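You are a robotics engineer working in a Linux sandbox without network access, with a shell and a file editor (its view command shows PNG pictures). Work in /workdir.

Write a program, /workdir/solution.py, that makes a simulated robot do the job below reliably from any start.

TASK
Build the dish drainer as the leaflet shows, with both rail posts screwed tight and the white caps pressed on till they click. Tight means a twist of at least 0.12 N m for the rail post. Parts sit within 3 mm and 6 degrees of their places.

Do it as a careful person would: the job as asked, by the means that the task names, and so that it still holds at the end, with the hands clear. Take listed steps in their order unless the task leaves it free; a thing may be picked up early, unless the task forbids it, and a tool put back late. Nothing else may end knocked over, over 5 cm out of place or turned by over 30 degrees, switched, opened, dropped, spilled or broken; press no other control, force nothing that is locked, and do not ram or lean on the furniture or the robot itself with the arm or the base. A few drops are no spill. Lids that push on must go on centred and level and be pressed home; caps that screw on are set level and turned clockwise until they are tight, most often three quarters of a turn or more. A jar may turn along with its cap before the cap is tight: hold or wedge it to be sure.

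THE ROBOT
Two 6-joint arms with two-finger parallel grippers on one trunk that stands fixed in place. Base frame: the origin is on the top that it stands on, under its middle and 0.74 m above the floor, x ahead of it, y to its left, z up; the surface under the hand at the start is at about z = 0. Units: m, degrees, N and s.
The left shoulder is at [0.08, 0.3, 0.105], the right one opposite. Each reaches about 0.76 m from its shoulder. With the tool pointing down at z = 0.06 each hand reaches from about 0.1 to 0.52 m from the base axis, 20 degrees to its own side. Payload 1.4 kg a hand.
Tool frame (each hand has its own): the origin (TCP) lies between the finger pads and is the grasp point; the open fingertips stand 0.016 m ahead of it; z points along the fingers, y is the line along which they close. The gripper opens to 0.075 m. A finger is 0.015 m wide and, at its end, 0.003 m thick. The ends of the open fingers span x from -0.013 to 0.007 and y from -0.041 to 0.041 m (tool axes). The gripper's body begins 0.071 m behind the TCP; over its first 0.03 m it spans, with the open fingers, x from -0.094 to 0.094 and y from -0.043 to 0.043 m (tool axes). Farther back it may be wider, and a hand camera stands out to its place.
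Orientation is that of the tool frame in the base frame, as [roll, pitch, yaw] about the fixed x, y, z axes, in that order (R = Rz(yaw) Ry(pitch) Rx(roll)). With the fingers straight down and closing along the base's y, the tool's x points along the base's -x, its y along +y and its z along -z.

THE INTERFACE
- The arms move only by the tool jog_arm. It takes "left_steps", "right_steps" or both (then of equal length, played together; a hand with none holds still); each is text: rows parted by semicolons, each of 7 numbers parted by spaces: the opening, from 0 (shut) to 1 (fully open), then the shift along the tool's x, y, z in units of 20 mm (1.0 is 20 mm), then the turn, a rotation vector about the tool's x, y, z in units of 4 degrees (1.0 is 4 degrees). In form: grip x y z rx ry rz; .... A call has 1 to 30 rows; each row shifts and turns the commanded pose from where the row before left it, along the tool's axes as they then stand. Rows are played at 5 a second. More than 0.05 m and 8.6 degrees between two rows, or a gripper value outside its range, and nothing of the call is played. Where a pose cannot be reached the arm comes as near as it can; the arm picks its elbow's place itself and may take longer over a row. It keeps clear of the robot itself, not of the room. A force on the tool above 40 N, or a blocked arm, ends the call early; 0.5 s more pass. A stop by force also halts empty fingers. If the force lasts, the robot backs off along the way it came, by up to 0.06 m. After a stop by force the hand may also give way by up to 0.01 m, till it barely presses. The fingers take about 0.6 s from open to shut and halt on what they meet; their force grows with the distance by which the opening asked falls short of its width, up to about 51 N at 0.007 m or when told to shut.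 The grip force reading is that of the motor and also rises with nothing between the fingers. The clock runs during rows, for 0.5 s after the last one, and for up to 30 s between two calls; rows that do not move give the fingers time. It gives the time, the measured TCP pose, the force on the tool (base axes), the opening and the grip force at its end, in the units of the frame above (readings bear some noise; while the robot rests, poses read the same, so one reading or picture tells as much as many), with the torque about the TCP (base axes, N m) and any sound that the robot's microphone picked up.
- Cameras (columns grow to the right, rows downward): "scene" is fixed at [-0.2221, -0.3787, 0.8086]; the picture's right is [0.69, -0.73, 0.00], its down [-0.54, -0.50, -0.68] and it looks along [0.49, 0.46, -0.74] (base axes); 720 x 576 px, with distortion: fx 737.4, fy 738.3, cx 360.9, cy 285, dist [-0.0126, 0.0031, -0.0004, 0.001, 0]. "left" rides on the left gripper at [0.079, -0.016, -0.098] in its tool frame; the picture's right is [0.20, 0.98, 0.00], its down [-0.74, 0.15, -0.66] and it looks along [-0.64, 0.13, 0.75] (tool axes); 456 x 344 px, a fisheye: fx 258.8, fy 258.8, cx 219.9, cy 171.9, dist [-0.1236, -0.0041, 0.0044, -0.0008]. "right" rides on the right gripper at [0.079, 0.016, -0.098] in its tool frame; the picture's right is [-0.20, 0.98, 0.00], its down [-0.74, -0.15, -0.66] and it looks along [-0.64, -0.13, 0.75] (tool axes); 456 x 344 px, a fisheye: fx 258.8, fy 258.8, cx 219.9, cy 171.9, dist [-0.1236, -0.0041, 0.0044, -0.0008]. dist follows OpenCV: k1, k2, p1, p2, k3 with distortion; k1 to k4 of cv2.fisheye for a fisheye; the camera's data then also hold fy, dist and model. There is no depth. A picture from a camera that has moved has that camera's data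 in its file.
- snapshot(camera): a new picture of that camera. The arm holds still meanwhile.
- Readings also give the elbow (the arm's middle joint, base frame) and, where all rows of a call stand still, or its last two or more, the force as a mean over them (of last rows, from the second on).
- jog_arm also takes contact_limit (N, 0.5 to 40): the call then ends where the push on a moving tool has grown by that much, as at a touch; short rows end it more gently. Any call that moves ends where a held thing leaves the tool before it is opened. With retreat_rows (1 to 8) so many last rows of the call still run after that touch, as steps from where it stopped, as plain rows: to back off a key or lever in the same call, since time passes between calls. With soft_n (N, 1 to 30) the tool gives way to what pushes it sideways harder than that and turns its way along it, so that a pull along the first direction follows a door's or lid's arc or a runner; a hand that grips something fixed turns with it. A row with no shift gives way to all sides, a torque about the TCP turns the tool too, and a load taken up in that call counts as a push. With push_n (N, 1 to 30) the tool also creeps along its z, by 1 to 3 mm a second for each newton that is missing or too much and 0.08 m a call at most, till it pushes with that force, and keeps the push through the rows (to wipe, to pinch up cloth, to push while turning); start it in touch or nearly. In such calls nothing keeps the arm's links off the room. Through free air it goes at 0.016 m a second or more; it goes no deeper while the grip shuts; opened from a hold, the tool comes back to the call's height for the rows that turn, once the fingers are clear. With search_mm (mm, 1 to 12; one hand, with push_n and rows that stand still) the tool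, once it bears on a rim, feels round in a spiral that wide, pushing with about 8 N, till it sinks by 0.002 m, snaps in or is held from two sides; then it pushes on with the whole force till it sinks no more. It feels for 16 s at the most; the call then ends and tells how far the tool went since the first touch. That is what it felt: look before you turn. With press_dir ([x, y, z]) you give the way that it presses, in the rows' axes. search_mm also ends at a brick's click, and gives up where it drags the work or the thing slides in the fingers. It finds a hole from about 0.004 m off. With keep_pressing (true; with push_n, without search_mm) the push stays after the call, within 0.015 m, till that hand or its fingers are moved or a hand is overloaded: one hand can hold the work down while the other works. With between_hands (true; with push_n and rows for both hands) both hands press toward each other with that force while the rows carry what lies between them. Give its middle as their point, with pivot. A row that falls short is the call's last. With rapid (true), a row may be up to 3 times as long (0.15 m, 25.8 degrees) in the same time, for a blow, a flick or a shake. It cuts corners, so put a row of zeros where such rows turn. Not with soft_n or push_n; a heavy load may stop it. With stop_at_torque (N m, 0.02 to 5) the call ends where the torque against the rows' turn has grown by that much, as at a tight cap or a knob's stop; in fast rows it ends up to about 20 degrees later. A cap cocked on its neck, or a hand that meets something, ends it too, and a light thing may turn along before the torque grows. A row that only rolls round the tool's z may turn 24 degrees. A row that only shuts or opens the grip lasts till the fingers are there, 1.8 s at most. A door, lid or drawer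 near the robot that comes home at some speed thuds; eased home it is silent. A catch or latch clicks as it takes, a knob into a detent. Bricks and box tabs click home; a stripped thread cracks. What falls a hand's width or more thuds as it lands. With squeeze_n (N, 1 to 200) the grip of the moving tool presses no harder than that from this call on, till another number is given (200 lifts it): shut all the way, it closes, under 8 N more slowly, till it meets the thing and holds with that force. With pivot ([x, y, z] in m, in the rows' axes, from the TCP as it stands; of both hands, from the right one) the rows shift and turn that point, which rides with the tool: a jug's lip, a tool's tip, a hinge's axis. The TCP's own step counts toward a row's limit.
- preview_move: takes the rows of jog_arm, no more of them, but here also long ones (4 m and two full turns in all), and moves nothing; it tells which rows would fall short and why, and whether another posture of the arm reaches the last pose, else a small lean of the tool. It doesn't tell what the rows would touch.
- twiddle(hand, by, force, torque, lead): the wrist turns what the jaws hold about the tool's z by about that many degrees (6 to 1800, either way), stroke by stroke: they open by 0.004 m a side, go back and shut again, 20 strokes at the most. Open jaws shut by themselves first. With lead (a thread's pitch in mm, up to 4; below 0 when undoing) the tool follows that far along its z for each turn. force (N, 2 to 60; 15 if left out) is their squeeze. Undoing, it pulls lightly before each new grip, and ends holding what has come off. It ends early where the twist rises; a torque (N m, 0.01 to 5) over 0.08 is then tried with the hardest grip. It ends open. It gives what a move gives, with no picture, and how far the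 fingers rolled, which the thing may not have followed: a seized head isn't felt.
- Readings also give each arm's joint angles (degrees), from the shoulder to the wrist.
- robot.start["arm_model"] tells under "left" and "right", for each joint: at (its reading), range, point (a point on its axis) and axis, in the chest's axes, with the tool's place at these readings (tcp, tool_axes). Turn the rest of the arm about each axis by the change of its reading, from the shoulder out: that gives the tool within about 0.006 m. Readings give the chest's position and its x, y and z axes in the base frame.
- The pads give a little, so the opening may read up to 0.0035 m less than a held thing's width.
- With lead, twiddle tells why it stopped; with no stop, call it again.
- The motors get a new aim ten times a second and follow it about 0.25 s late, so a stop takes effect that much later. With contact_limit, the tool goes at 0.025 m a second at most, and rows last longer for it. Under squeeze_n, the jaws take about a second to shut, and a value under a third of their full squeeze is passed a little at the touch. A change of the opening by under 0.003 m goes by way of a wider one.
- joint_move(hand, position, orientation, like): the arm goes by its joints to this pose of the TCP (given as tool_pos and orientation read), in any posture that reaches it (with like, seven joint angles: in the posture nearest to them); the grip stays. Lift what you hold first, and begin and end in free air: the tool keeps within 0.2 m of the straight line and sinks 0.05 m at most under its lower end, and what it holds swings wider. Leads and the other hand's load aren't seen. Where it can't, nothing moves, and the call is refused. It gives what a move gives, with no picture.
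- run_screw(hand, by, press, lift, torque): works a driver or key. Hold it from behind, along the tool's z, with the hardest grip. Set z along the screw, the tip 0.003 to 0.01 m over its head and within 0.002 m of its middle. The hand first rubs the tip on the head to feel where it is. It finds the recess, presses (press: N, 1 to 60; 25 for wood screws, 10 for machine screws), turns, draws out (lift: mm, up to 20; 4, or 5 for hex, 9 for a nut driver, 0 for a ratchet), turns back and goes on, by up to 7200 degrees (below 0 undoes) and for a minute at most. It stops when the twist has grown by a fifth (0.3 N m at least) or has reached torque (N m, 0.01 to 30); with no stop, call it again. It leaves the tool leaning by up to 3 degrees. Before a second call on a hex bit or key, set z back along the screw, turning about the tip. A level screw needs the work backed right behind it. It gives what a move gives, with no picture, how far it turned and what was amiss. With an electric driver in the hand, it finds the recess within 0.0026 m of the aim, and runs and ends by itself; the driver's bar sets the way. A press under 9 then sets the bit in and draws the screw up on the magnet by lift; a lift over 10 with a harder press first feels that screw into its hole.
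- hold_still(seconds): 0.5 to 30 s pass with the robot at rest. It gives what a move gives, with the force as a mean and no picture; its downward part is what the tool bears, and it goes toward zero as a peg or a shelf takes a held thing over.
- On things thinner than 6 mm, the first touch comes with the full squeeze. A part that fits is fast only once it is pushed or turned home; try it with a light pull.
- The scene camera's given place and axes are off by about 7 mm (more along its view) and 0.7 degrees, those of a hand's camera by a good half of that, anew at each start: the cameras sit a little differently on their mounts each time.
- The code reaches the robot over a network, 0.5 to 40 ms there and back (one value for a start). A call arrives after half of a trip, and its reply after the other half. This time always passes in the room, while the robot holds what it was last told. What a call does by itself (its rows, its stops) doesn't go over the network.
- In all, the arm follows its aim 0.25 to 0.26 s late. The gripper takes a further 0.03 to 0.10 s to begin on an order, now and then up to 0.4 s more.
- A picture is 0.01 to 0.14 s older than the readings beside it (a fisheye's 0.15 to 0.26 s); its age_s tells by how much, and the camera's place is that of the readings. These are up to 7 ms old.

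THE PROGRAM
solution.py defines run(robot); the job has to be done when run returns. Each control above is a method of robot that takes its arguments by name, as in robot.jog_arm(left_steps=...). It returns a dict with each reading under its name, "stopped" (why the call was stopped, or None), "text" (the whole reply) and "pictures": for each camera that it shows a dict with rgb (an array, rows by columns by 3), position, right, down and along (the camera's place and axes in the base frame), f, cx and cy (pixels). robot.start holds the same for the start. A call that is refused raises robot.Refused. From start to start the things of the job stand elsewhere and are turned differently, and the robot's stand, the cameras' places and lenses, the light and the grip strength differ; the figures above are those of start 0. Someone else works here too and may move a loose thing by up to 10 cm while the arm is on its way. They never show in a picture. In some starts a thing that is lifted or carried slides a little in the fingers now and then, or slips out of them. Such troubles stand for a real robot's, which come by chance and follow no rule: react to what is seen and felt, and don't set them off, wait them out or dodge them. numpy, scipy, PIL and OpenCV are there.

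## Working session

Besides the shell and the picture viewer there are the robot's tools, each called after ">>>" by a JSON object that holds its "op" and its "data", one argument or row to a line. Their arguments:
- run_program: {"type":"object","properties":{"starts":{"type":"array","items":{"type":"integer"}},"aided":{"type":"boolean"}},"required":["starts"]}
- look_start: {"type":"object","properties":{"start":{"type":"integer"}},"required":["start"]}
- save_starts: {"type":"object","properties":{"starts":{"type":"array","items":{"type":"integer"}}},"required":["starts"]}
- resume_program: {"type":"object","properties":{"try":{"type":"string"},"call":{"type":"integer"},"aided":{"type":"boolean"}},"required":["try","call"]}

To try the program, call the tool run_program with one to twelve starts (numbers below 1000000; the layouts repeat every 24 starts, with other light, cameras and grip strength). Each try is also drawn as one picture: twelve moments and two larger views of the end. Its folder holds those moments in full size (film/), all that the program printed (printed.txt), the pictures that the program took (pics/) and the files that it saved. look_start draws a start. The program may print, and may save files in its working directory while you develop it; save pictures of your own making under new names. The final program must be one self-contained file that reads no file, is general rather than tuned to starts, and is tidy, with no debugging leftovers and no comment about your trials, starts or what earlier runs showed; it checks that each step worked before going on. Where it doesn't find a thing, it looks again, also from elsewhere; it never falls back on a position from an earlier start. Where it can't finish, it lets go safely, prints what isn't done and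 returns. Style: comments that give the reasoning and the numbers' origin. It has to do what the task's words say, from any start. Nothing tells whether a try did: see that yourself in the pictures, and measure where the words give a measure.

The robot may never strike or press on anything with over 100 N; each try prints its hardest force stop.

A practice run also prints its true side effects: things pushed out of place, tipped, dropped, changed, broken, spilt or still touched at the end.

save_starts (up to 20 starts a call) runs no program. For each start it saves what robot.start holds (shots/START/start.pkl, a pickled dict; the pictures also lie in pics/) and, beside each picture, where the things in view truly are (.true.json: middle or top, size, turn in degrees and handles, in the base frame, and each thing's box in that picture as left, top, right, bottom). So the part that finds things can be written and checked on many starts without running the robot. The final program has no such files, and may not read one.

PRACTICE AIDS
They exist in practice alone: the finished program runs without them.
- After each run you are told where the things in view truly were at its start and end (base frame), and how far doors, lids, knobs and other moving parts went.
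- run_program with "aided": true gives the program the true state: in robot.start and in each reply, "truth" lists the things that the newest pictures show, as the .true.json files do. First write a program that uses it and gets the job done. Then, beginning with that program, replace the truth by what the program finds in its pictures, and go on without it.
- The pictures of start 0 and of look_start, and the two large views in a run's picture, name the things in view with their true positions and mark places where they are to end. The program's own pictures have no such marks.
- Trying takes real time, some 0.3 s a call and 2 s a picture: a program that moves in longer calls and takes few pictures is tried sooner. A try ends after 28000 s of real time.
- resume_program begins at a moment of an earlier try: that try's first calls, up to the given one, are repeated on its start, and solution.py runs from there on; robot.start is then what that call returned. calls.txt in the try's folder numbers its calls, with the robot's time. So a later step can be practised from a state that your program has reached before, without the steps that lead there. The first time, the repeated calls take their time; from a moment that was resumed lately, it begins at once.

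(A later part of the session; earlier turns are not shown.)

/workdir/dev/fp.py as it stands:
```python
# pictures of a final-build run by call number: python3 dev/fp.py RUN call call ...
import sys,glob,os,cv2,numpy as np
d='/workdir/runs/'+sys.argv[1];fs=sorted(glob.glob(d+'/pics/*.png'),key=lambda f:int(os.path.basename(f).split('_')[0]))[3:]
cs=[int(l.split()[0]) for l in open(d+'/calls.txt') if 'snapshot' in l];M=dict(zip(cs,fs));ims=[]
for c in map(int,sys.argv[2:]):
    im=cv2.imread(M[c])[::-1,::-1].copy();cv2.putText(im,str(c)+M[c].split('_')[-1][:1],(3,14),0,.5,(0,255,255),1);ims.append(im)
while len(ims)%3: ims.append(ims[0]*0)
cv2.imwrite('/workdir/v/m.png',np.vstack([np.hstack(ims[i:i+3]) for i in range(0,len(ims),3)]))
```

```bash
cd /workdir && cat src/85_fit.py | sed -n 1,330p
```

```text
# ---------------------------------------------------------------- fitting parts

# A leaning end catches in its hole from 0 to 10 mm short of it, and up to 2 mm beside it.
# Where it lands, try by try (mm along and across the drag):
LANDINGS = [(-5, 0), (-8, 0), (-6, 1.5), (-6, -1.5), (-2, 0), (-11, 0)]
PAD_TORQUE = 0.125          # N m; half of what turns a part between the pads
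PEG_SWAY = 7.0              # mm; how far the top of a glass peg gives way in its loose hole
PUSHES = (6.0, 15.0, 22.0)  # N; most parts sink under the first, and a cap clicks at about 12 N
MAX_BEND = 10 * DEG         # the farthest that a push may take a joint's aim from the joint
GENTLE_SQUEEZE = 6.0        # N; under 8 N the jaws shut slowly
FULL_SQUEEZE = 200.0        # the number that lifts the limit, which leaves about 51 N
SCREW_SQUEEZE = 42.0        # N; the pads slip round a post at about 0.3 N m then, which is tight and spares the thread
TIGHT = 0.14                # N m beyond the wrist's own friction; the task asks for 0.12
SEATED = 2.2 * MM           # the task allows 3 mm, and the pictures tell a height to within 1 mm


def squared(local):
    """The nearest pose, in tool axes, at which a part lies centred and flat between the pads."""
    across = local[:3, :3] @ unit(local[1, :3] * [1, 1, 0])
    local = pose(PAD) @ nudge(np.r_[0, 0, 0, np.cross(across, EY)]) @ pose(-PAD) @ local
    return shift(y=-local[1, 3]) @ local


class Fitter:
    """The hand work: taking a part, easing it into its place, and making it fast."""

    def __init__(self, world, eyes, survey, planner):
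        self.world, self.eyes, self.survey, self.planner = world, eyes, survey, planner

    def take(self, carry):
        """Grips a part; tells False, with the hand empty, if it has to be planned for anew."""
        part, arm, kind = carry.part, carry.arm, carry.part.kind
        planned = carry.place @ carry.hold
        grasp = inverse(part.pose) @ planned
        self.world.go(arm, arm.joints_for(shift(z=clear_above(part, planned)) @ planned), carry.opening)
        if not self.survey.sight(part, [self.eyes.look(arm)]) > STILL_THERE:
            self.survey.doubt(part)
        tool = part.pose @ grasp
        if norm((tool - planned)[:3, 3]) > 9 * MM:
            return False
        spare = apply(tool, FINGERTIPS)[:, 2].min() - part.skin[:, 2].min()
        # A low part leaves no room for an error in height, so the fingertips go on till they touch what it lies on.
        rises = np.r_[np.arange(clear_above(part, tool), 14 * MM, -7 * MM), np.array([11, 8, 6, 5]) * MM]
        arm.settle(arm.joints_for(shift(z=rises + max(-spare, 0)) @ tool), PAD)
        arm.move(arm.joints_for(shift(z=np.linspace(4 * MM + max(-spare, 0), -(spare + 2 * MM) * (spare < 8 * MM), 4)) @ tool))
        trace('  at', apply(inverse(arm.pose), tool[:3, 3]) * 1000, 'tips', (apply(arm.pose, FINGERTIPS)[:, 2].min() - part.skin[:, 2].min()) * 1000, arm.force)
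        # Jaws that snap shut would kick the part into a foreign thing beside it.
        room = self.world.distances(part.skin, self.survey.clutter, FAR).min()
        if room < CLEARANCE:
            arm.grip(0.0, squeeze_n=GENTLE_SQUEEZE)
        arm.grip(0.0, squeeze_n=FULL_SQUEEZE)
        trace('  gripped', arm.width * 1000, arm.reply[arm.side + '_gripper_force'])
        if not arm.grips(kind):
            self.survey.doubted.append(part)
            self.survey.missed.append(part.middle)
            raise Setback(f"the {kind.name} is not between the fingers")
        shallow = kind is POST and not part.parent and apply(arm.pose, FINGERTIPS)[:, 2].min() > apply(tool, PAD)[2]
        # The jaws centre the part and square it to their pads.
        local = inverse(arm.pose) @ tool
        local = pose(local[:3, 3] * [1, 0, 1]) @ spin(1, turn_of(local)[1]) @ inverse(carry.hold)
        part.put(arm.pose @ local, arm)
        arm.held = part
        # A part that touches such a thing could catch under it as it rises, so it is first drawn aside.
        if room < 2 * MM:
            q = arm.joints_for(pose(circle(15 * MM, 12, 12 * MM)) @ arm.pose)
            q = np.r_[[arm.q], q[arm.room(q) > 0]]
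            arm.move(np.linspace(arm.q, q[self.world.clearance(arm, q).argmax()], 7)[1:])
            trace('  drawn aside', self.world.clearance(arm, q[:1]) * 1000, self.world.clearance(arm, arm.q[None]) * 1000)
        # Fingertips that have not got past a lying post's axis let it turn, so it is only taken to where there is more room.
        if shallow:
            trace('  shallow')
            self.put_down(arm, hole_cost=CRAMPED)
        return not shallow

    def shove(self, part):
        """Pushes a part that cannot be gripped as it lies, and has it looked for afterward; tells False if it cannot."""
        (arm, path), before = self.planner.shove(part), part.middle
        self.survey.missed.append(before)
        if not arm:
            return False
        hover, _, start, _, end = path
        self.world.go(arm, arm.joints_for(hover), SHOVE_OPENING)
        self.survey.sight(part, [self.eyes.look(arm)])
        amends = np.clip((part.middle - before) * [1, 1, 0], -4 * MM, 4 * MM)
        arm.settle(arm.joints_for(pose(amends + np.linspace(hover - start, 0, 9)[:, :3, 3]) @ start), PAD)
        self.survey.lose(part)
        arm.move(arm.joints_for(pose(amends + np.outer(np.r_[np.linspace(0, 1, 20), 0.95, 0.9], (end - start)[:3, 3])) @ start))
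        return True

    @staticmethod
    def see_held(arm, view):
        """Finds how far the part has slid or turned between the pads; the farther, the clearer the picture must be.

        The camera sits to one side of the jaws, so the knowledge that they centre the part also tells its distance.
        """
        part, kind, tool = arm.held, arm.held.kind, arm.pose
        expected, trials = tool @ squared(part.local), []
        along = expected[:3, 2 if kind.round else 0]
        frame = pose(apply(tool, PAD), np.c_[along, np.cross(tool[:3, 1], along), tool[:3, 1]])

        def moved(x):
            return frame @ nudge(x) @ inverse(frame)

        def outline_at(x):
            """An edge that is seen end-on falls on a few pixels, which must not count many times."""
            edges = kind.outline(moved(x) @ expected, view.eye)
            apart = np.unique(view.project(edges[0]) // 2, axis=0, return_index=True)[1]
            return [each[apart] for each in edges]

        # Shifts along the part, sideways on the pads and toward one pad, then turns about these.
        spread = np.array([1.3 * MM, 1.2 * MM, 0.2 * MM, 0.1 * DEG, 0.2 * DEG, 1.2 * DEG])
        if kind is CAP:
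            # It was gripped with the fingertips on the table, and has no lever.
            spread[[0, 1, 2, 5]] = MM, 2 * MM, 0.12 * MM, 0.3 * DEG
        slides = grid(np.linspace(-1, 1, 41) * min(kind.half.max() / 2, 25 * MM), np.arange(-8, 9, 2) * MM, [0])
        for turn in [0] if kind is CAP else np.arange(-36, 37, 1.5) * DEG:
            shifts = apply(spin(2, turn), slides)
            rarity = np.log1p((slides / spread[:3]) ** 2).sum(1) + np.log1p((turn / spread[5]) ** 2)
            outline = outline_at([0, 0, 0, 0, 0, turn])
            scores = contrast(view, outline, shifts @ frame[:3, :3].T, None) - (1.5 if kind is CAP else 0.8) * rarity
            trials.append((scores.max(), np.r_[shifts[scores.argmax()], 0, 0, turn]))
        start = max(trials, key=lambda trial: trial[0])[1]
        outline = placed(inverse(moved(start)), outline_at(start))
        x, _, hits = fit_edges(view, lambda x: placed(moved(x), outline), np.hypot(spread, start), None, (2, 1.5), start)
        trace('  held', hits.sum() / (len(hits) + 3), (apply(moved(x) @ expected, part.kind.low * EZ) - apply(expected, part.kind.low * EZ)) @ frame[:3, :3] * 1000, x[3:] / DEG)
        part.put(moved(x) @ expected if hits.sum() > 0.4 * len(hits) + 2 else expected, arm)

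    def approach(self, arm, site, way):
        """Brings the held part over its place, and looks at both. way(place, side) gives the part's pose there."""
        part = arm.held
        (cost,), (place,), (side,) = self.planner.stances(arm, part, site, inverse(part.local)[None])
        if np.isinf(cost):
            raise Setback(f"the {part.kind.name} cannot be placed as it is held")
        turn = inverse(site.pose) @ place
        self.world.go(arm, arm.joints_for(way(place, side) @ inverse(part.local)))
        view = self.eyes.look(arm)
        if site.parent and self.survey.sight(site.parent, [view]) < STILL_THERE:
            self.survey.doubt(site.parent)
        # The dark holes behind the part's end look much like that end, so their rims are blanked out.
        for hole in sites(site.parent) if site.parent else []:
            if hole.kind not in (CAP, RAIL):
                rim = circle(hole.kind.solids[-1].half[0] + 0.4 * MM, 24, hole.kind.low + hole.depth)
                cv2.polylines(view.open, [np.round(view.project(apply(hole.pose, rim))).astype(np.int32)], True, 0, 2)
        self.see_held(arm, view)
        return site.pose @ turn, side

    def set_down(self, arm, site):
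        """Lowers the held part onto the table till it rests there."""
        place = self.approach(arm, site, lambda place, _: shift(z=HOVER) @ place)[0]
        rises = np.array([11, 8, 5, 2, 0, -2, -3]) * MM
        arm.move(arm.joints_for(shift(z=rises) @ place @ inverse(arm.held.local)))

    def offer(self, arm, site, landing):
        """Starts the held part in its place; tells whether it went in.

        Holes have no lead-in and the arm is good to a millimetre or two only. So the part lands leaning, short of
        its place, is dragged till its low edge catches, and is stood up there with a little wiggle.
        """
        part, kind = arm.held, arm.held.kind

        def axes(place, side):
            """Along the drag, across it, and up."""
            toward = drag_of(kind, place @ leaning(kind, side))
            return np.array([toward, np.cross(EZ, toward), EZ])

        def poses(place, side, rows):
            """Rows give the lower end's way along the drag and height over the rim in mm, and the share of the lean."""
            return np.array([pose([way, landing[1], height + site.depth / MM] @ axes(place, side) * MM)
                             @ place @ leaning(kind, side * share) for way, height, share in rows])

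        stance = self.approach(arm, site, lambda *stance: poses(*stance, [(landing[0], HOVER / MM, 1)])[0])
        self.eyes.calibration.loosen(1.5 * MM)
        frame, end = axes(*stance), apply(part.local, kind.low * EZ)

        def path(rows):
            return arm.joints_for(poses(*stance, rows) @ inverse(part.local))

        def move(rows, forces=np.zeros(3), still=0):
            """Gives where the lower end has got to, in mm."""
            arm.move(path(rows), forces=forces @ frame, point=end, still=still)
            gap = frame @ (apply(arm.pose, end) - apply(site.pose, (kind.low + site.depth) * EZ)) / MM
            trace('    end', gap, frame[:2] @ part.pose[:3, 2] / DEG, frame @ arm.force)
            return gap

        give, sway = frame @ arm.give(end) @ frame.T, PEG_SWAY * (kind is CAP)
        trace('  offer side', stance[1], landing, 'give', give[2] * 1000, np.diag(give)[:2] * 1000, 'lever', norm(end - PAD) * 1000, 'K', np.linalg.inv(give)[2] / 1000)
        arm.settle(path([(landing[0], z, 1) for z in (11, 8, 6, 5)]), end)
        landed = move([(landing[0], z, 1) for z in (3, 1, -0.5, -2)])
        ways = np.linspace(min(landed[0], -2), 3 + sway, 5 + int((max(-landed[0], 0) + sway) / 2))[1:]
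        # The holders are so light that they slide under a newton or so.
        pull = np.clip(PAD_TORQUE / norm(end - PAD), 1.3, 2.0) if site.parent.kind is BASE else 0.7
        drag = pull * np.minimum(0.5 + 0.25 * np.arange(len(ways)), 1)
        # The wrist is soft, and the line from it to the end is stiff. That turns a push along the drag, or an aim
        # beyond where the end has caught, into a rise; the downward force has to outweigh both.
        lift = np.linalg.inv(give)[2, 0] * np.maximum(ways + 2 - sway, 0) * MM
        down = np.clip(np.maximum((drag * give[2, 0] + 3.5 * MM) / give[2, 2], 1.1 * pull + lift), 1.1 * pull, 6)
        steer = np.clip((landing[1] - landed[1]) / max(-landed[0], 3), -0.4, 0.4)
        across = steer * drag + 0.3 * (-1) ** np.arange(len(ways))
        dragged = move([(way, landed[2] - 1, 1) for way in ways], np.c_[drag, across, -down], 1)
        if dragged[0] > 9 + 1.5 * sway and dragged[2] > landed[2] - 2:
            return False
        depth, lean = landed[2] - np.arange(3, 10), np.maximum(np.linspace(0.8, -0.4, 7), 0)
        wiggle = np.c_[[0.8, 0.8, 0.8, 0.6, 0.4, 0, 0], [0.4, -0.4] * 3 + [0]] * pull
        stood = move(np.c_[(1 + sway) * (lean > 0.1), depth, lean], np.c_[wiggle, np.full(7, -max(down[-1], 2 * pull, 2.5))])
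        # Even beside its hole, the end's middle comes down by the height of its low edge.
        sunk = max(landed[2], -0.5) - stood[2] - kind.half[1] * LEANS[kind][1] / MM
        return sunk > 3.5 and (kind is CUP or norm(stood[:2]) < 14)

    def press(self, arm, site):
        """Pushes the started part home along its axis, so that the loose base is not shoved; tells whether it is in."""
        part, kind = arm.held, arm.held.kind
        point = apply(part.local, kind.low * EZ)
        start, rounds = apply(arm.pose, point), np.r_[circle(1, 3), -circle(1, 3), np.zeros((3, 3))]

        def height():
            return (part.pose - site.pose)[2, 3]

        for count, push in enumerate(PUSHES):
            # A cap takes its swaying peg back upright. The others go straight down from where their hole has led them.
            end = apply(arm.pose, point)
            home = np.r_[site.pose[:2, 3] if kind is CAP else end[:2], end[2] - max(height(), MM)]
            ends = end + np.outer([0.4, 0.7] + [1] * 7, home - end)
            # A little sideways force that goes round, and then some rocking, frees a part that has jammed askew.
            turns = Rotation.from_rotvec(np.cross(part.pose[:3, 2], EZ) + 2 * DEG * count * rounds).as_matrix()
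            push = min(push, MAX_BEND / np.abs(arm.rates(arm.q, point)[2] / STIFFNESS).max())
            forces = np.outer(np.r_[np.linspace(4, push, 4), [push] * 4, push / 2], -EZ) + rounds
            path = arm.joints_for(pose(ends, turns) @ pose(-end) @ arm.pose)
            arm.move(np.r_[path, path[-1:]], forces=np.r_[forces, [-2 * EZ]], point=point)
            trace('  pressed', push, (part.pose - site.pose)[:3, 3] * 1000, part.pose[:2, 2] / DEG, arm.force, self.clicked())
            if kind is not CAP and norm((apply(arm.pose, point) - start)[:2]) > 12 * MM + norm((start - site.pose[:3, 3])[:2]):
                return False
            if self.clicked() if kind is CAP else abs(height()) < 2.5 * MM:
                return True
            if height() < (-9 if kind is CAP else 0) * MM:
                break
        if kind is CAP and abs(height()) < 4 * MM:
            # Only a peg's top holds a cap, so one that goes home without a click speaks for the peg being upside down.
            peg = min(self.world.of(GLASS_PEG), key=lambda each: norm(each.middle - site.middle))
            peg.sense = max(peg.sense - 1, -1)
            if peg.sense < 0:
                peg.fitted = False
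                raise Setback("the cap does not click on this end of the glass peg")
        return abs(height()) < 7 * MM and kind is not CAP

    def clicked(self):
        """Whether a click has been heard since the last part was fitted."""
        return any(arm.clicked for arm in self.world.arms)

    @staticmethod
    def caught(arm):
        """Whether the held rod's lower end is in a hole. Its height does not prove that, as it may have slid in the jaws.

        Light pushes from side to side move an end that stands beside its hole by 9 mm or more, else by half of that at most.
        """
        part, rest, reached = arm.held, np.tile(arm.q, (3, 1)), []
        for push in (1.3, -1.3, 0):
            arm.move(rest, forces=push * arm.pose[:3, 1] - 0.5 * EZ, point=part.local[:3, 3])
            reached.append(apply(part.pose, part.kind.low * EZ))
        trace('  wiggled', part.kind.name, norm(reached[0] - reached[1]) * 1000)
        return norm(reached[0] - reached[1]) < 7 * MM

    def start_thread(self, arm, site):
        """Turns the post a little under a push, after which it stands by itself; tells whether its stud is in the insert."""
        post, turns = arm.held, spin(2, -np.arange(-STROKE_STEP, FIRST_TURN + DEG, STROKE_STEP))
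        place, stud = shift(z=THREAD) @ site.pose @ spin(2, yaw_of(inverse(site.pose) @ post.pose)), post.local[:3, 3]
        path = arm.joints_for(place @ turns @ inverse(post.local))
        arm.move(path[2:], forces=-PUSHES[0] * EZ, point=stud, still=1)
        trace('  started', (post.pose - site.pose)[:3, 3] * 1000, arm.force)
        if (post.pose - place)[2, 3] < 5 * MM and norm((post.pose - place)[:2, 3]) < 14 * MM and self.caught(arm):
            # A stud that has dropped over the base's edge, 20 mm from the insert, feels much the same; a picture tells.
            view = self.eyes.look(arm)
            self.survey.sight_base(view)
            self.see_held(arm, view)
            trace('  stud', (post.pose - site.pose)[:3, 3] * 1000)
            if norm((post.pose - site.pose)[:3, 3] - THREAD * EZ) < 8 * MM:
                return True
        # Should the thread have caught after all, lifting the post would lift the base; so it is turned back first.
        arm.move(path[::-1], still=1)
        return False

    def fasten(self, arm, site):
        """Makes a started part safe to let go of; tells whether it is."""
        kind = arm.held.kind
        if kind is POST and site.final:
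            return self.start_thread(arm, site)
        return self.press(arm, site) and (kind not in RODS or not site.final or self.caught(arm))

    def place(self, arm, site):
        """Puts the held part in a place and lets go of it. If it will not go in, it is put down to be taken anew."""
        part = arm.held
        if not site.depth:
            self.set_down(arm, site)
        elif not (site.has(part) and self.fasten(arm, site)):
            if not any(self.offer(arm, site, landing) and self.fasten(arm, site) for landing in LANDINGS):
                self.planner.shun(arm, arm.q)
                self.planner.barred.append(site)
                if site.final:
                    self.put_down(arm)
                raise Setback(f"the {part.kind.name} does not go into its place")
        arm.grip(part.kind.width + PLAY)
        part.put(site.pose @ part.kind.end_over_end if part.sense < 0 else site.pose, site.parent)
        part.sense, arm.held = abs(part.sense), None

    def put_down(self, arm, hole_cost=0):
        """Leaves the held part where that is easiest, on the table or in a free hole."""
        part, hold = arm.held, inverse(arm.held.local)[None]

        def cost(site):
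            return self.planner.stances(arm, part, site, hold)[0][0] + hole_cost * (site.depth > 0)

        self.place(arm, min(self.planner.relays(part), key=cost))

    def screw(self, post):
        """Turns the started post clockwise, stroke by stroke, till it is down and two strokes running find it tight."""
        (arm, stroke), opening = self.planner.swing(post), POST.width + PLAY
        trace('  stroke', arm.side, len(stroke), np.arcsin(norm(stroke[0][:2, 2])) / DEG)
        self.world.go(arm, arm.joints_for(post.pose @ stroke[0]), opening)
        friction, tight = 0.08, 0
        # The thread takes about four turns.
        for count in range(int(2400 * DEG / ((len(stroke) - 1) * STROKE_STEP))):
            self.eyes.calibration.loosen(1.5 * MM)
            view = self.eyes.look(arm)
            if self.survey.sight_base(view) < STILL_THERE:
                self.survey.doubt(post.parent)
            if tight >= (5 if self.height(post, [view]) > SEATED else 2):
                return
            path = arm.joints_for(post.pose @ stroke)
            arm.grip(0.0, squeeze_n=SCREW_SQUEEZE)
```

```bash
cd /workdir && cat src/90_job.py; awk '$2>1650' runs/050_start1021/calls.txt | awk '{printf "%s:%s%s ", $1, int($2), ($4=="snapshot"?"S":"")}' | tr ' ' '\n' | grep S | tr '\n' ' ' | cut -c1-3000
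```

```text
# ---------------------------------------------------------------- the job

TRIES = 16      # for each step; a regrasp, or a part that is found elsewhere, also takes one


class Job:
    def __init__(self, robot):
        self.robot, self.world, self.goals = robot, World(robot), []
        for arm in self.world.arms:
            arm.find_mount(robot.start["pictures"][arm.side])
        self.eyes = Eyes(self.world, robot.start["pictures"])
        self.survey, self.planner = Survey(self.world, self.eyes), Planner(self.world)
        self.fitter = Fitter(self.world, self.eyes, self.survey, self.planner)

    def persist(self, step, *arguments):
        """Repeats a step till it tells that it is done; after a setback, it goes on from how things are then."""
        self.planner.shunned, self.planner.barred, self.survey.vouched, self.survey.missed = [], [], [], []
        for _ in range(TRIES):
            try:
                self.regroup()
                if step(*arguments):
                    return True
            except (Setback, self.robot.Refused, ValueError) as setback:    # ValueError: a search or a fit came up empty
                import traceback; isinstance(setback, ValueError) and traceback.print_exc(limit=-3)  # trace
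                trace('SETBACK')
                print(f"Setback: {setback}.")
                self.planner.shun(*self.world.latest)
        return False

    def regroup(self):
        """Frees the hands of what they are not meant to hold, and looks for what has slipped out or is in doubt."""
        for arm in self.world.arms:
            part = arm.held
            if part and not arm.grips(part.kind):
                print(f"The {part.kind.name} has slipped out of the {arm.side} hand.")
                arm.held = None
                self.survey.lose(part)
            if not arm.held and not arm.opening:
                arm.grip(arm.width + PLAY)
        self.survey.resolve()

    def due(self):
        """The places that have no fitted part, in the leaflet's order."""
        return [goal for goal in self.goals if not any(part.fitted and goal.has(part) for part in self.world.of(goal.kind))]

    def advance(self, goal):
        """Carries a part to the goal, or nearer to it; tells whether it is another goal's turn then."""
        world, fitter, base = self.world, self.fitter, goal.parent
        if goal is not self.due()[0]:
            return self.withdraw()
        parts = [part for part in world.of(goal.kind) if not part.fitted]
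        if not parts:
            self.survey.locate(Thing(goal.kind, goal.pose))
            return False
        # What is in a hand, or on the base but not fitted, comes first; else the parts near the robot do.
        parts.sort(key=lambda part: norm(part.middle[:2] - OPEN_SPOT))
        on_base = [part for part in parts if part.parent is base or world.distances(part.skin, [base], FAR).min() < 2 * MM]
        parts = [part for part in parts if part.parent in world.arms] or on_base or parts
        part, arm = parts[0], None
        # A post that stands upright in its insert has caught the thread, and only needs turning.
        if not (goal.kind is POST and part.parent is base and goal.has(part) and norm(part.pose[:2, 2]) < 6 * DEG):
            carry = self.planner.choose(parts, goal)
            if not carry:
                self.rearrange(part)
                return False
            if carry.cost > CRAMPED and len(self.planner.shunned) > 1 and not carry.part.parent and fitter.shove(carry.part):
                return False
            part, arm = carry.part, carry.arm
            trace(goal.kind.name, arm.side, 'pitch', np.arctan2(carry.hold[0, 2], -carry.hold[2, 2]) / DEG, 'cost', self.planner.cost, part.middle * 1000, 'to', carry.site.middle * 1000, 't', arm.reply['clock'])
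            if not arm.held and not fitter.take(carry):
                return False
            fitter.place(arm, carry.site)
            if carry.site is not goal:
                return False
        if goal.kind is POST:
            fitter.screw(part)
        else:
            fitter.confirm(arm, part)
        part.fitted = True
        for arm in world.arms:
            arm.clicked = False
        return True

    def rearrange(self, part):
        """Changes how a part is held or where it lies, since no carry suits it."""
        thing = part.parent or part
        if thing in self.world.arms:
            self.fitter.put_down(thing)
        elif not self.fitter.shove(thing):
            self.survey.lose(part)
            raise Setback(f"the {part.kind.name} is out of reach")

    def withdraw(self):
        """Puts down what is still in a hand, and takes the hands away."""
        for arm in sorted(self.world.arms, key=lambda arm: -sweep(arm.q, PARKED)):
            if arm.held:
                self.fitter.put_down(arm)
            self.world.park(arm)
        return True

    def build(self):
        """Gives the names of the parts that are not fitted."""
        if not self.survey.base and not self.persist(self.survey.first_look):
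            return ["all parts"]
        self.goals, latest = sites(self.survey.base), None
        # Each glass peg may have to be turned over, and its cap to be brought again; twice at the most.
        for _ in range(len(self.goals) + 4 * STOCK[GLASS_PEG]):
            if not self.due():
                break
            goal = self.due()[0]
            checkpoint(self)  # trace
            if latest and (goal.kind is not latest or goal.kind in (POST, CAP)):
                self.persist(self.survey.review)
            if not self.persist(self.advance, goal):
                break
            latest = goal.kind
        return [goal.kind.name for goal in self.due()]


def run(robot):
    job = Job(robot)
    missing = job.build()
    job.persist(job.withdraw)
    print(f"Not fitted: {', '.join(missing)}." if missing else "The dish drainer is built.")
845:1651S 855:1669S 859:1679S 862:1683S 865:1695S 868:1700S 871:1706S 875:1715S 879:1725S 883:1733S 887:1748S 896:1764S 899:1768S 902:1775S 906:1786S 910:1800S 918:1815S 921:1819S 925:1831S 929:1841S 933:1856S 941:1869S 944:1873S 948:1882S 951:1885S 955:1897S 966:1913S 969:1917S 972:1921S 976:1932S 980:1945S 988:1958S 991:1963S 995:1972S 999:1984S 1003:1999S 1015:2016S 1019:2024S 1023:2035S 1026:2038S 1030:2052S 1039:2068S 1043:2074S 1047:2086S 1051:2095S 1055:2111S 1065:2128S 1068:2131S 1071:2139S 1074:2142S 1077:2151S 1085:2164S 1088:2168S 1091:2172S 1095:2183S 1099:2196S 1109:2212S 1118:2226S 1128:2243S 1138:2258S 1147:2272S 1155:2285S 1163:2301S 1170:2319S 1178:2332S 1188:2348S 1198:2364S 1207:2380S 1216:2395S 1225:2410S 1234:2429S 1240:2438S 1250:2454S 1254:2466S 1257:2470S 1260:2476S 1264:2489S 1272:2503S 1282:2520S 1291:2534S 1299:2546S 1307:2558S 1318:2573S 1331:2601S 1335:2611S 1339:2623S 1343:2632S 1347:2650S 1355:2666S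 1358:2670S 1361:2673S 1365:2684S 
```

```bash
cd /workdir && python3 dev/fp.py 050_start1021 845 855 859 883 887 896 899 902 906 910 918 933
```

```text
(no output)
```

View /workdir/v/m.png

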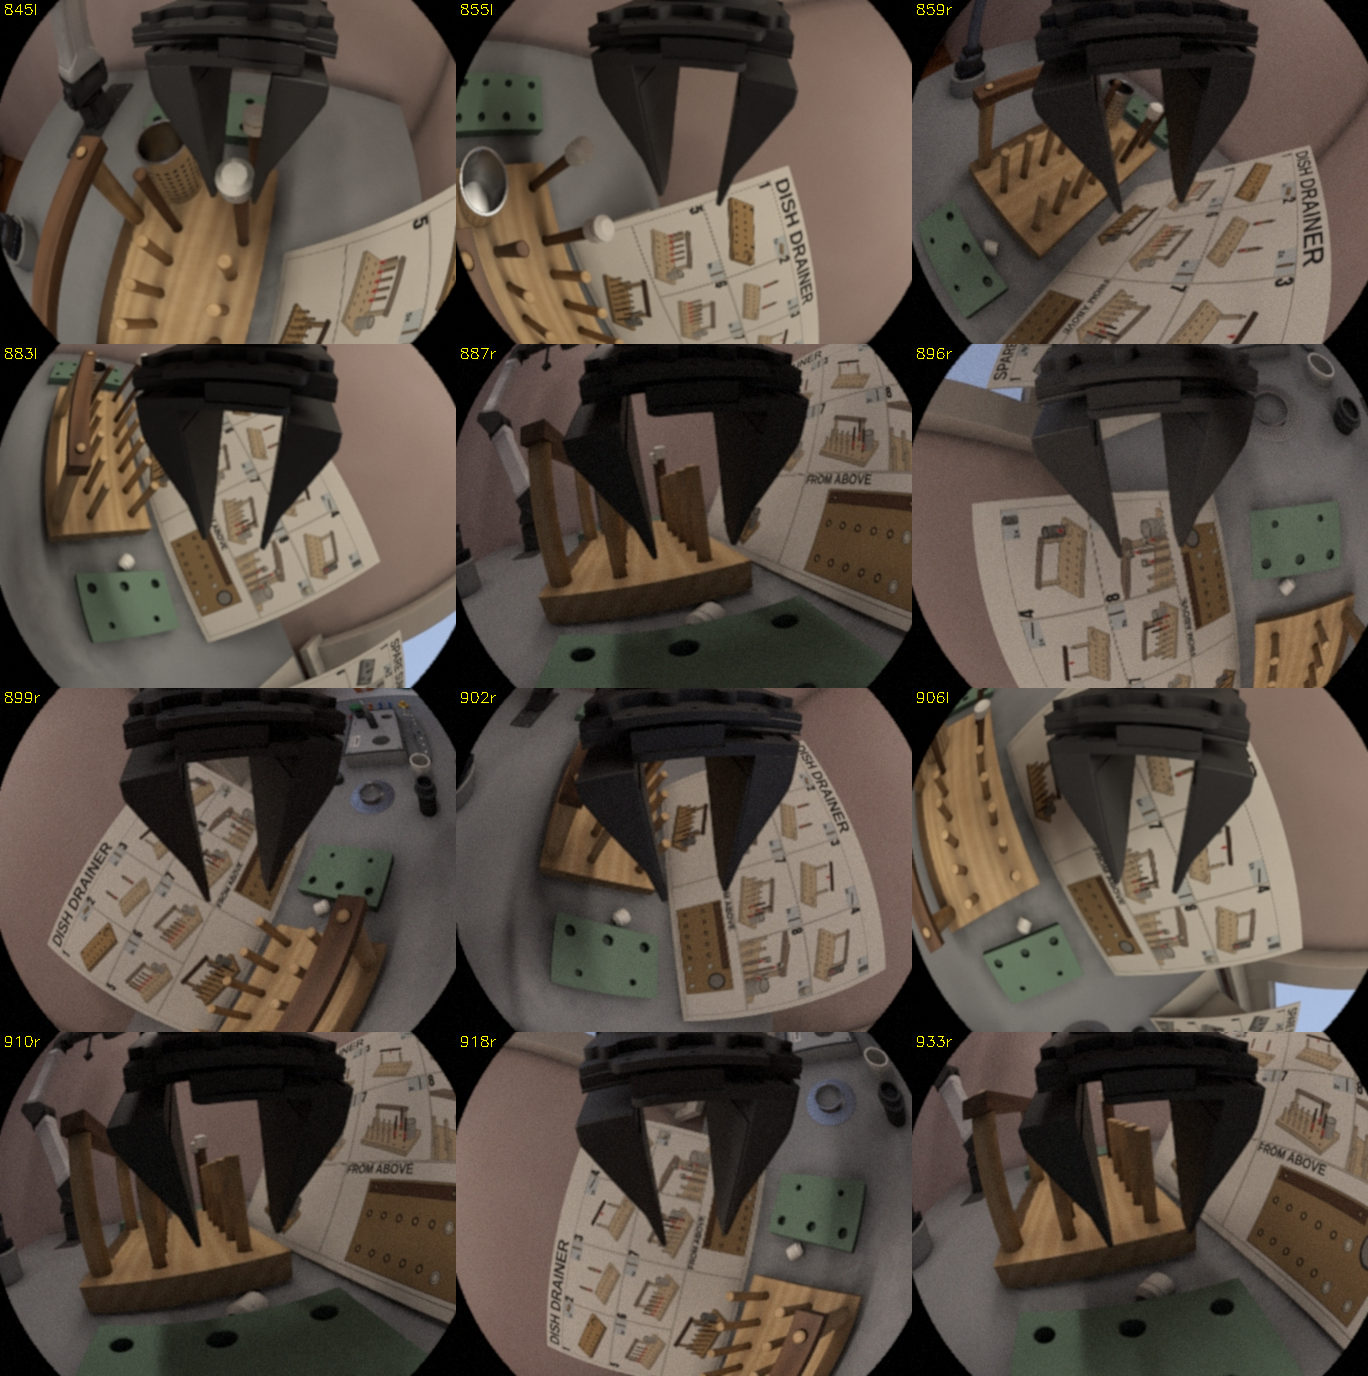

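```bash
cd /workdir && python3 dev/fp.py 050_start1021 955 980 1003 1030 1055 1077 1099 1109 1170 1264 1331 1347; cat src/75_survey.py
```

```text
# ---------------------------------------------------------------- taking stock

# The share of a thing's outline that has to show for it to count as still there, as plainly there, and as newly found.
STILL_THERE, PLAINLY_THERE, FOUND = 0.45, 0.55, 0.65
# The merit with which a fallen part is believed at once, and when all of the table has been looked at.
SURE, LIKELY = 0.93, 0.68
# What tells a lying part's ends apart (mm along and above its axis): the post's stud, the cup's last holes.
DARK_SPOTS = {POST: (-7, 0), CUP: (78, 28)}
CLUTTER_HEIGHT = 60 * MM    # the parts of other jobs that stand within reach measure up to 55 mm in the pictures
STOCK = {LONG_HOLDER: 1, SHORT_HOLDER: 1, RAIL: 1, CUP: 1, CAP: 3, POST: 2, GLASS_PEG: 3, PLATE_PEG: 10}


class Survey:
    """Finds the things of the job and keeps track of them."""

    def __init__(self, world, eyes):
        self.world, self.eyes, self.base = world, eyes, None
        self.cells = grid(*[np.arange(low + 0.06, high, 0.04) for low, high in WORK_AREA], [0.0])
        self.cells[::2, 2] = CUP.high
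        # What has to be looked for, what has just been found, and where the jaws have shut on nothing.
        self.doubted, self.vouched, self.missed = [], [], []
        # What does not belong to the job: as obstacles, and as a map for each colour of what may be taken for a part.
        self.clutter, self.background = [], {}

    def first_look(self):
        world, eyes = self.world, self.eyes
        for arm in world.arms:
            arm.move(np.linspace(arm.q, PARKED, 11)[1:])
        if not any(eyes.calibrate(eyes.tour(self.cells, count)) for count in (10, 6)):
            raise Setback("the base is nowhere to be seen")
        self.base = self.base or world.add(Thing(BASE, eyes.calibration.board))
        for arm in world.arms:
            if not any(eyes.calibrate(eyes.tour(apply(self.base.pose, HOLES), 4, arm=arm)) > 1 for _ in range(2)):
                raise Setback(f"the {arm.side} camera does not make out the base")
        self.base.put(eyes.calibration.board)
        eyes.balance()
        views = eyes.views
        if not world.of(LEAFLET):
            self.find_leaflet(views)
        if not self.take_stock(views, SURE):
            views = views + eyes.tour(self.cells, 12)
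            self.take_stock(views, LIKELY)
        self.find_clutter(views)
        # A wall runs along the table's left side, beyond the left arm's plate and beyond all that is on the table.
        edge = max(thing.skin[:, 1].max() for thing in world.things if thing.kind.colour)
        world.unseen = [wall(max(0.44, edge + 0.02))]
        return True

    def find_leaflet(self, views):
        """The leaflet stands somewhere close behind the base, as a tent."""
        x, y = self.base.pose[:2, 3]
        leaflet = self.world.add(Thing(LEAFLET, shift(x + 0.14, y) @ spin(1, LEAFLET_LEAN)))
        for search in ((0.07, 0.25), 0.03, 0.01):
            place, _ = self.eyes.fit(leaflet, views, search)
            leaflet.put(place)
        trace('leaflet', place[:3, 3], yaw_of(place) / DEG, _)
        self.world.add(obstacle(place @ shift(z=LEAFLET.high) @ spin(1, -2 * LEAFLET_LEAN), -297, -8, 2, 410))

    def find_clutter(self, views):
        """Whatever else stands on the table becomes an obstacle: blobs that no picture sees the bare table through."""
        solid = self.eyes.top_view({view: self.eyes.likeness(view, "anything") for view in views}, CLUTTER_HEIGHT / 2) > 0.7
        cells = grid(*[low + CELL * np.arange(count) for low, count in zip(WORK_AREA[:, 0], solid.shape)], [0.0])
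        foreign = self.world.distances(cells, self.world.of(BASE, *STOCK), FAR).reshape(solid.shape) > 30 * MM
        foreign &= len(self.world.of(*STOCK)) == sum(STOCK.values())    # else a missing part might pass for foreign
        for kind in (POST, RAIL, CUP, CAP):
            shown = self.eyes.top_view({view: self.eyes.novelty(view, kind.colour) for view in views}, kind.half[1])
            self.background[kind.colour] = cv2.dilate(ramp(shown, 0.45, 0.65), np.ones((5, 5))) * foreign
        depth = distance_transform_edt(np.pad(solid, 1))[1:-1, 1:-1] * CELL
        # A blob near a known thing is only its shadow, which is narrow for a rod.
        depth *= self.world.distances(cells + 10 * MM * EZ, self.world.of(*RODS), FAR).reshape(solid.shape) > 18 * MM
        bulky = [thing for thing in self.world.things if thing is not self.world.table and thing.kind not in RODS]
        while depth.max() > 12 * MM:
            i, j = np.unravel_index(depth.argmax(), depth.shape)
            place, radius = shift(*(WORK_AREA[:, 0] + np.array([i, j]) * CELL)), min(depth[i, j], 0.04)
            cv2.circle(depth, (int(j), int(i)), int(1.7 * radius / CELL), 0.0, -1)
            if self.world.distances(place[:3, 3] + np.outer([0.005, 0.03, 0.06], EZ), bulky, 0.05).min() > 0.04:
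                self.clutter.append(self.world.add(obstacle(place, 0, CLUTTER_HEIGHT / MM, 2 * radius / MM)))

    def take_stock(self, views, needed):
        """Enters what the pictures show of the job's things; tells whether all of them are known then."""
        world = self.world
        for kind, count in STOCK.items():
            while len(world.of(kind)) < count:
                thing = self.find_fallen(kind, views, needed) if kind in RODS else self.find(kind, views)
                if not thing:
                    break
                world.add(thing)
                if kind in SLOTS:
                    self.fill(thing, views)
        return all(len(world.of(kind)) >= count for kind, count in STOCK.items())

    def fill(self, holder, views):
        """Enters the parts that show in a holder, trying it both ways round."""
        world, trials = self.world, []
        for place in holder.pose @ spin(2, np.array([0, np.pi])):
            holder.put(place)
            parts = [Thing(site.kind, site.pose, holder) for site in sites(holder)]
            world.things += parts
            holder.put(self.eyes.fit(holder, views, 4 * MM)[0])
            trials.append((np.nan_to_num([self.eyes.fit(part, views, 2 * MM)[1] for part in parts]), parts, holder.pose))
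            del world.things[-len(parts):]
            trace('  holder', holder.pose[:2, 3] * 1000, yaw_of(holder.pose) / DEG, trials[-1][0])
        supports, parts, place = max(trials, key=lambda trial: trial[0].sum())
        if supports.max() < STILL_THERE:
            # An empty holder tells which way round it is by its dark holes.
            holes = np.array([np.r_[part.local[:2, 3], holder.kind.high] for part in parts])
            with world.without(holder):
                supports, parts, place = trials[self.eyes.darker([apply(trial[2], holes) for trial in trials], 4 * MM, views)]
        holder.put(place)
        world.things += [part for part, support in zip(parts, supports) if support > 0.3]

    def find(self, kind, views):
        """A thing of this kind that stands on the table as it should and that the world does not yet hold, or None."""
        eyes, images = self.eyes, {view: self.eyes.likeness(view, kind.colour) for view in views}
        # The pegs in a holder hide much of its outline.
        best = 0.3 if kind in SLOTS else FOUND, None
        for score, guess in eyes.guesses(kind, pose(), images, 1 if kind in SLOTS else 6):
            thing = Thing(kind, guess)
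            for search in (8 * MM if kind.round else 20 * MM, 2 * MM):
                place, support = eyes.fit(thing, views, search)
                thing.put(place)
            if support > best[0]:
                trace('  guess', kind.name, score, support, thing.middle * 1000, place[:3, 2])
                best = support, thing
            if best[1] and best[0] + score > 1.1:
                break
        return best[1]

    def find_fallen(self, kind, views, needed):
        """A part that has fallen on the table, on something low, across its edge or into a hole; or None.

        A place's merit is the share of the outline that shows there, plus most of how well it stands out on the map.
        """
        world, eyes, found = self.world, self.eyes, [(0, None)]
        images = {view: eyes.novelty(view, kind.colour) for view in views}

        def fitted(place, search, spread=LEVEL):
            place, support = eyes.fit(Thing(kind, place), views, search, spread)
            overlap = -world.distances(apply(place, kind.skin()), world.things, FAR).min()
            return np.nan_to_num(support) - ramp(overlap, 3 * MM, 30 * MM), place

        def best(fits):
            return max(fits, key=lambda each: each[0])

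        for z, rest in product((0, BOARD[2] / 2, BOARD[2]), kind.rests()[:2]):
            for score, guess in eyes.guesses(kind, shift(z=z) @ rest, images, 2, self.background.get(kind.colour, 0.0)):
                # The map hardly tells which way a stubby part lies, nor which end of a post is which.
                middle, stubby = apply(guess, kind.middle), kind in (CUP, CAP) and abs(rest[2, 2]) < 0.5
                yaws = np.array(range(0, 180, 15) if stubby else [0, 180] if kind is POST else [0]) * DEG
                turned, wide = pose(middle) @ spin(2, yaws) @ pose(-middle) @ guess, max(kind.width / 3, 12 * MM)
                place = best(fitted(world.settled(kind, rest, each), wide) for each in turned)[1]
                for search in (5 * MM, 2 * MM):
                    support, place = fitted(world.settled(kind, rest, place), search)
                if abs((apply(place, kind.middle) - middle)[2]) > 10 * MM:
                    support, place = -1, best(fitted(each, wide) for each in turned[:1 if stubby else 2])[1]
                # It may also rest on something that the world does not hold, which the pictures then have to show clearly.
                if kind is not CAP and support < 0.8:
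                    propped, askew = fitted(fitted(fitted(place, 4 * MM, ASKEW)[1], 3 * MM, ASKEW)[1], 2 * MM)
                    support, place = best([(support, place), (propped - 0.1, askew)])
                trace('  fallen', '%.2f %.2f' % (score, support), z, int(rest[2, 2] * 1.5), apply(place, kind.middle) * 1000, place[:3, 2 if kind.round else 0])
                misses = sum(norm(spot - middle) < 25 * MM for spot in self.missed)
                found.append((support + 0.7 * score - 0.12 * misses, place))
        merit, place = best(found)
        if kind is CAP and merit:
            place = eyes.cap_posture(np.r_[apply(place, kind.middle)[:2], apply(place, kind.skin())[:, 2].min()], views)
        elif kind in DARK_SPOTS and merit and abs(place[2, 2]) < 0.7:
            ends = [place, place @ kind.end_over_end]
            along, above = np.outer(DARK_SPOTS[kind], MM * EZ)
            place = ends[eyes.darker(apply(np.array(ends), along) + above, kind.width / 6, views)]
        # The cup is told by edges of any colour, which are more often met by chance.
        found = [(max(needed, 0.85 * (kind is CUP)), None),
                 (merit, merit and Thing(kind, place, sense=int(kind not in (PLATE_PEG, GLASS_PEG))))]
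        for site in [site for stand in world.of(BASE, *SLOTS) for site in sites(stand) if site.kind is kind]:
            if not any(site.has(part) for part in world.of(kind)) and (kind is CUP or eyes.fit(site, views, 2 * MM)[1] > 0.3):
                place, support = self.standing(site, views) if kind.round else eyes.fit(site, views, 2 * MM)
                found.append((support + 0.3 if support > FOUND else 0, Thing(kind, place, site.parent)))
                trace('  in hole', kind.name, support, site.middle * 1000, place[:3, 2])
        return best(found)[1]

    def standing(self, part, views):
        """The pose of a part in a hole, and the share of its outline that shows there.

        The holes are so wide that a peg may lean by about 8 degrees; the cup, or a post whose thread has not caught,
        may jam at up to 30.
        """
        kind, (x, y, z) = part.kind, part.pose[:3, 3]
        fits, upright = [self.eyes.fit(part, views, 4 * MM, STANDING)], flat_pose(x, y, yaw_of(part.pose), z)
        rings = [circle(k * (7 if kind is CUP else 4) * DEG, max(6 * k, 1)) for k in range(8)]
        rounds = [(0.85, rings[:5 if kind is CUP else 3])] + [(PLAINLY_THERE, rings[3:])] * (kind is POST)
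        with self.world.without(part):
            for enough, leans in rounds:
                for lean in np.concatenate(leans) if max(support for _, support in fits) < enough else []:
                    rise = kind.half[0] * (np.sin(norm(lean)) - norm(part.pose[:2, 2]))
                    fits.append(self.eyes.fit(Thing(kind, upright @ nudge(np.r_[0, 0, rise, lean])), views, 2 * MM, STANDING))
        return max(fits, key=lambda fit: np.nan_to_num(fit[1]) + 0.12 * (fit is fits[0]))

    def sight_base(self, view):
        """Takes the base's place anew from a close picture, since work on it pushes it about."""
        world, eyes, base = self.world, self.eyes, self.base
        standing = [thing for thing in world.things if thing.parent is base]
        empty = np.flatnonzero(world.distances(apply(base.pose, HOLES), standing, FAR) > 5 * MM)
        fits = [fit_board(view, base.pose, empty, lambda points: eyes.in_sight(view, points, [base]), reaches)
                for reaches in ((4, 2.5, 1.5), (12, 8, 4, 2.5, 1.5))]
        place, information, hits = max(fits, key=lambda fit: fit[2].sum())
        if hits.sum() < max(10, 0.6 * len(hits)):
            trace('  base unseen', hits.sum(), len(hits))
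            return 0 if len(hits) > 30 else np.nan
        eyes.calibration.update(view, place, information)
        trace('  base', hits.sum(), len(hits), (eyes.calibration.board - base.pose)[:2, 3] * 1000, yaw_of(inverse(base.pose) @ eyes.calibration.board) / DEG)
        base.put(eyes.calibration.board)
        return hits.mean()

    def sight(self, thing, views):
        """Takes a thing's place anew if it is about where it was; gives the share of its outline that shows there."""
        eyes, kind, holder = self.eyes, thing.kind, thing.parent
        if thing is self.base:
            return np.fmax.reduce([self.sight_base(view) for view in views])
        if holder:
            self.sight(holder, views)
        if kind in SLOTS:
            thing.put(flat_pose(*thing.pose[:2, 3], yaw_of(thing.pose)))
        expected = thing.pose
        if not kind.round:
            # The sides of a long thing look the same when it has been pushed along them.
            place, support = eyes.fit(thing, views, (kind.half[0], 10 * MM), frame=expected)
        elif holder:
            place, support = self.standing(thing, views)
        else:
            place, support = eyes.fit(thing, views, 10 * MM)
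        trace('  sight', kind.name, support, apply(place, kind.middle) * 1000, (place - expected)[:2, 3] * 1000, place[:2, 2] / DEG)
        # In deep shade, the edges beside a cap make up as much as half of so small an outline.
        thing.put(place if support > (PLAINLY_THERE if kind is CAP else STILL_THERE) else expected, holder)
        return support

    def review(self):
        """Checks from above that the loose things are still where they were, as someone else works here too."""
        loose = [thing for thing in self.world.things if thing.kind.colour and not thing.parent and thing.kind is not LEAFLET]
        views = self.eyes.tour(np.array([thing.middle for thing in loose]), 3)
        self.doubted += [thing for thing in loose if self.sight(thing, views) < STILL_THERE]
        self.resolve()
        return True

    def doubt(self, thing):
        """Breaks off a step because a close picture does not show a thing, unless others have just shown it there."""
        if thing not in self.vouched:
            self.doubted.append(thing)
            raise Setback(f"the {thing.kind.name} does not show where it was")

    def lose(self, part):
        """Has a part looked for afresh, with no notion of how it lies."""
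        part.put(part.pose)
        self.world.things.remove(part)
        self.doubted.append(part)

    def resolve(self):
        while self.doubted:
            self.locate(self.doubted[-1])
            self.doubted.pop()

    def tours(self, near):
        """Ever more pictures of the table, first close round a point and then of all of it."""
        views = []
        for radius, count in ((0.17, 4), (0.3, 5), (2, 10)):
            away = norm((self.cells - near)[:, :2])
            views = views + self.eyes.tour(self.cells[away < away.min() + radius], count, views)
            yield views

    def locate(self, thing):
        """Looks for a thing that may have been moved, or for a lost one, which is not in the world."""
        world, kind = self.world, thing.kind
        known, riders = thing in world.things, [each for each in world.things if each.parent is thing]
        trace('locate', kind.name, thing.middle * 1000)
        for count, views in enumerate(self.tours(thing.middle)):
            if thing.parent and self.sight(thing.parent, views) < STILL_THERE:
                return self.locate(thing.parent)
            if known and self.sight(thing, views) > PLAINLY_THERE:
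                return self.vouched.append(thing)
            with world.without(thing, *riders, *self.clutter):
                upright = known and kind not in RODS and not count and thing.skin[:, 2].max() < kind.high + 3 * MM
                found = (self.find(kind, views) if upright or kind not in GRIPS
                         else self.find_fallen(kind, views, SURE if count < 2 else LIKELY))
            if found:
                place = found.pose
                self.vouched.append(thing)
                if kind not in GRIPS and place[:3, 0] @ thing.pose[:3, 0] < 0:
                    place = place @ spin(2, np.pi)
                if thing is self.base:
                    self.eyes.calibration.replace(place)
                thing.put(place, found.parent)
                thing.sense *= found.sense
                return None if known else world.things.append(thing)
        print(f"No {kind.name} is to be seen.")
        if known and kind in GRIPS:
            world.things.remove(thing)
```

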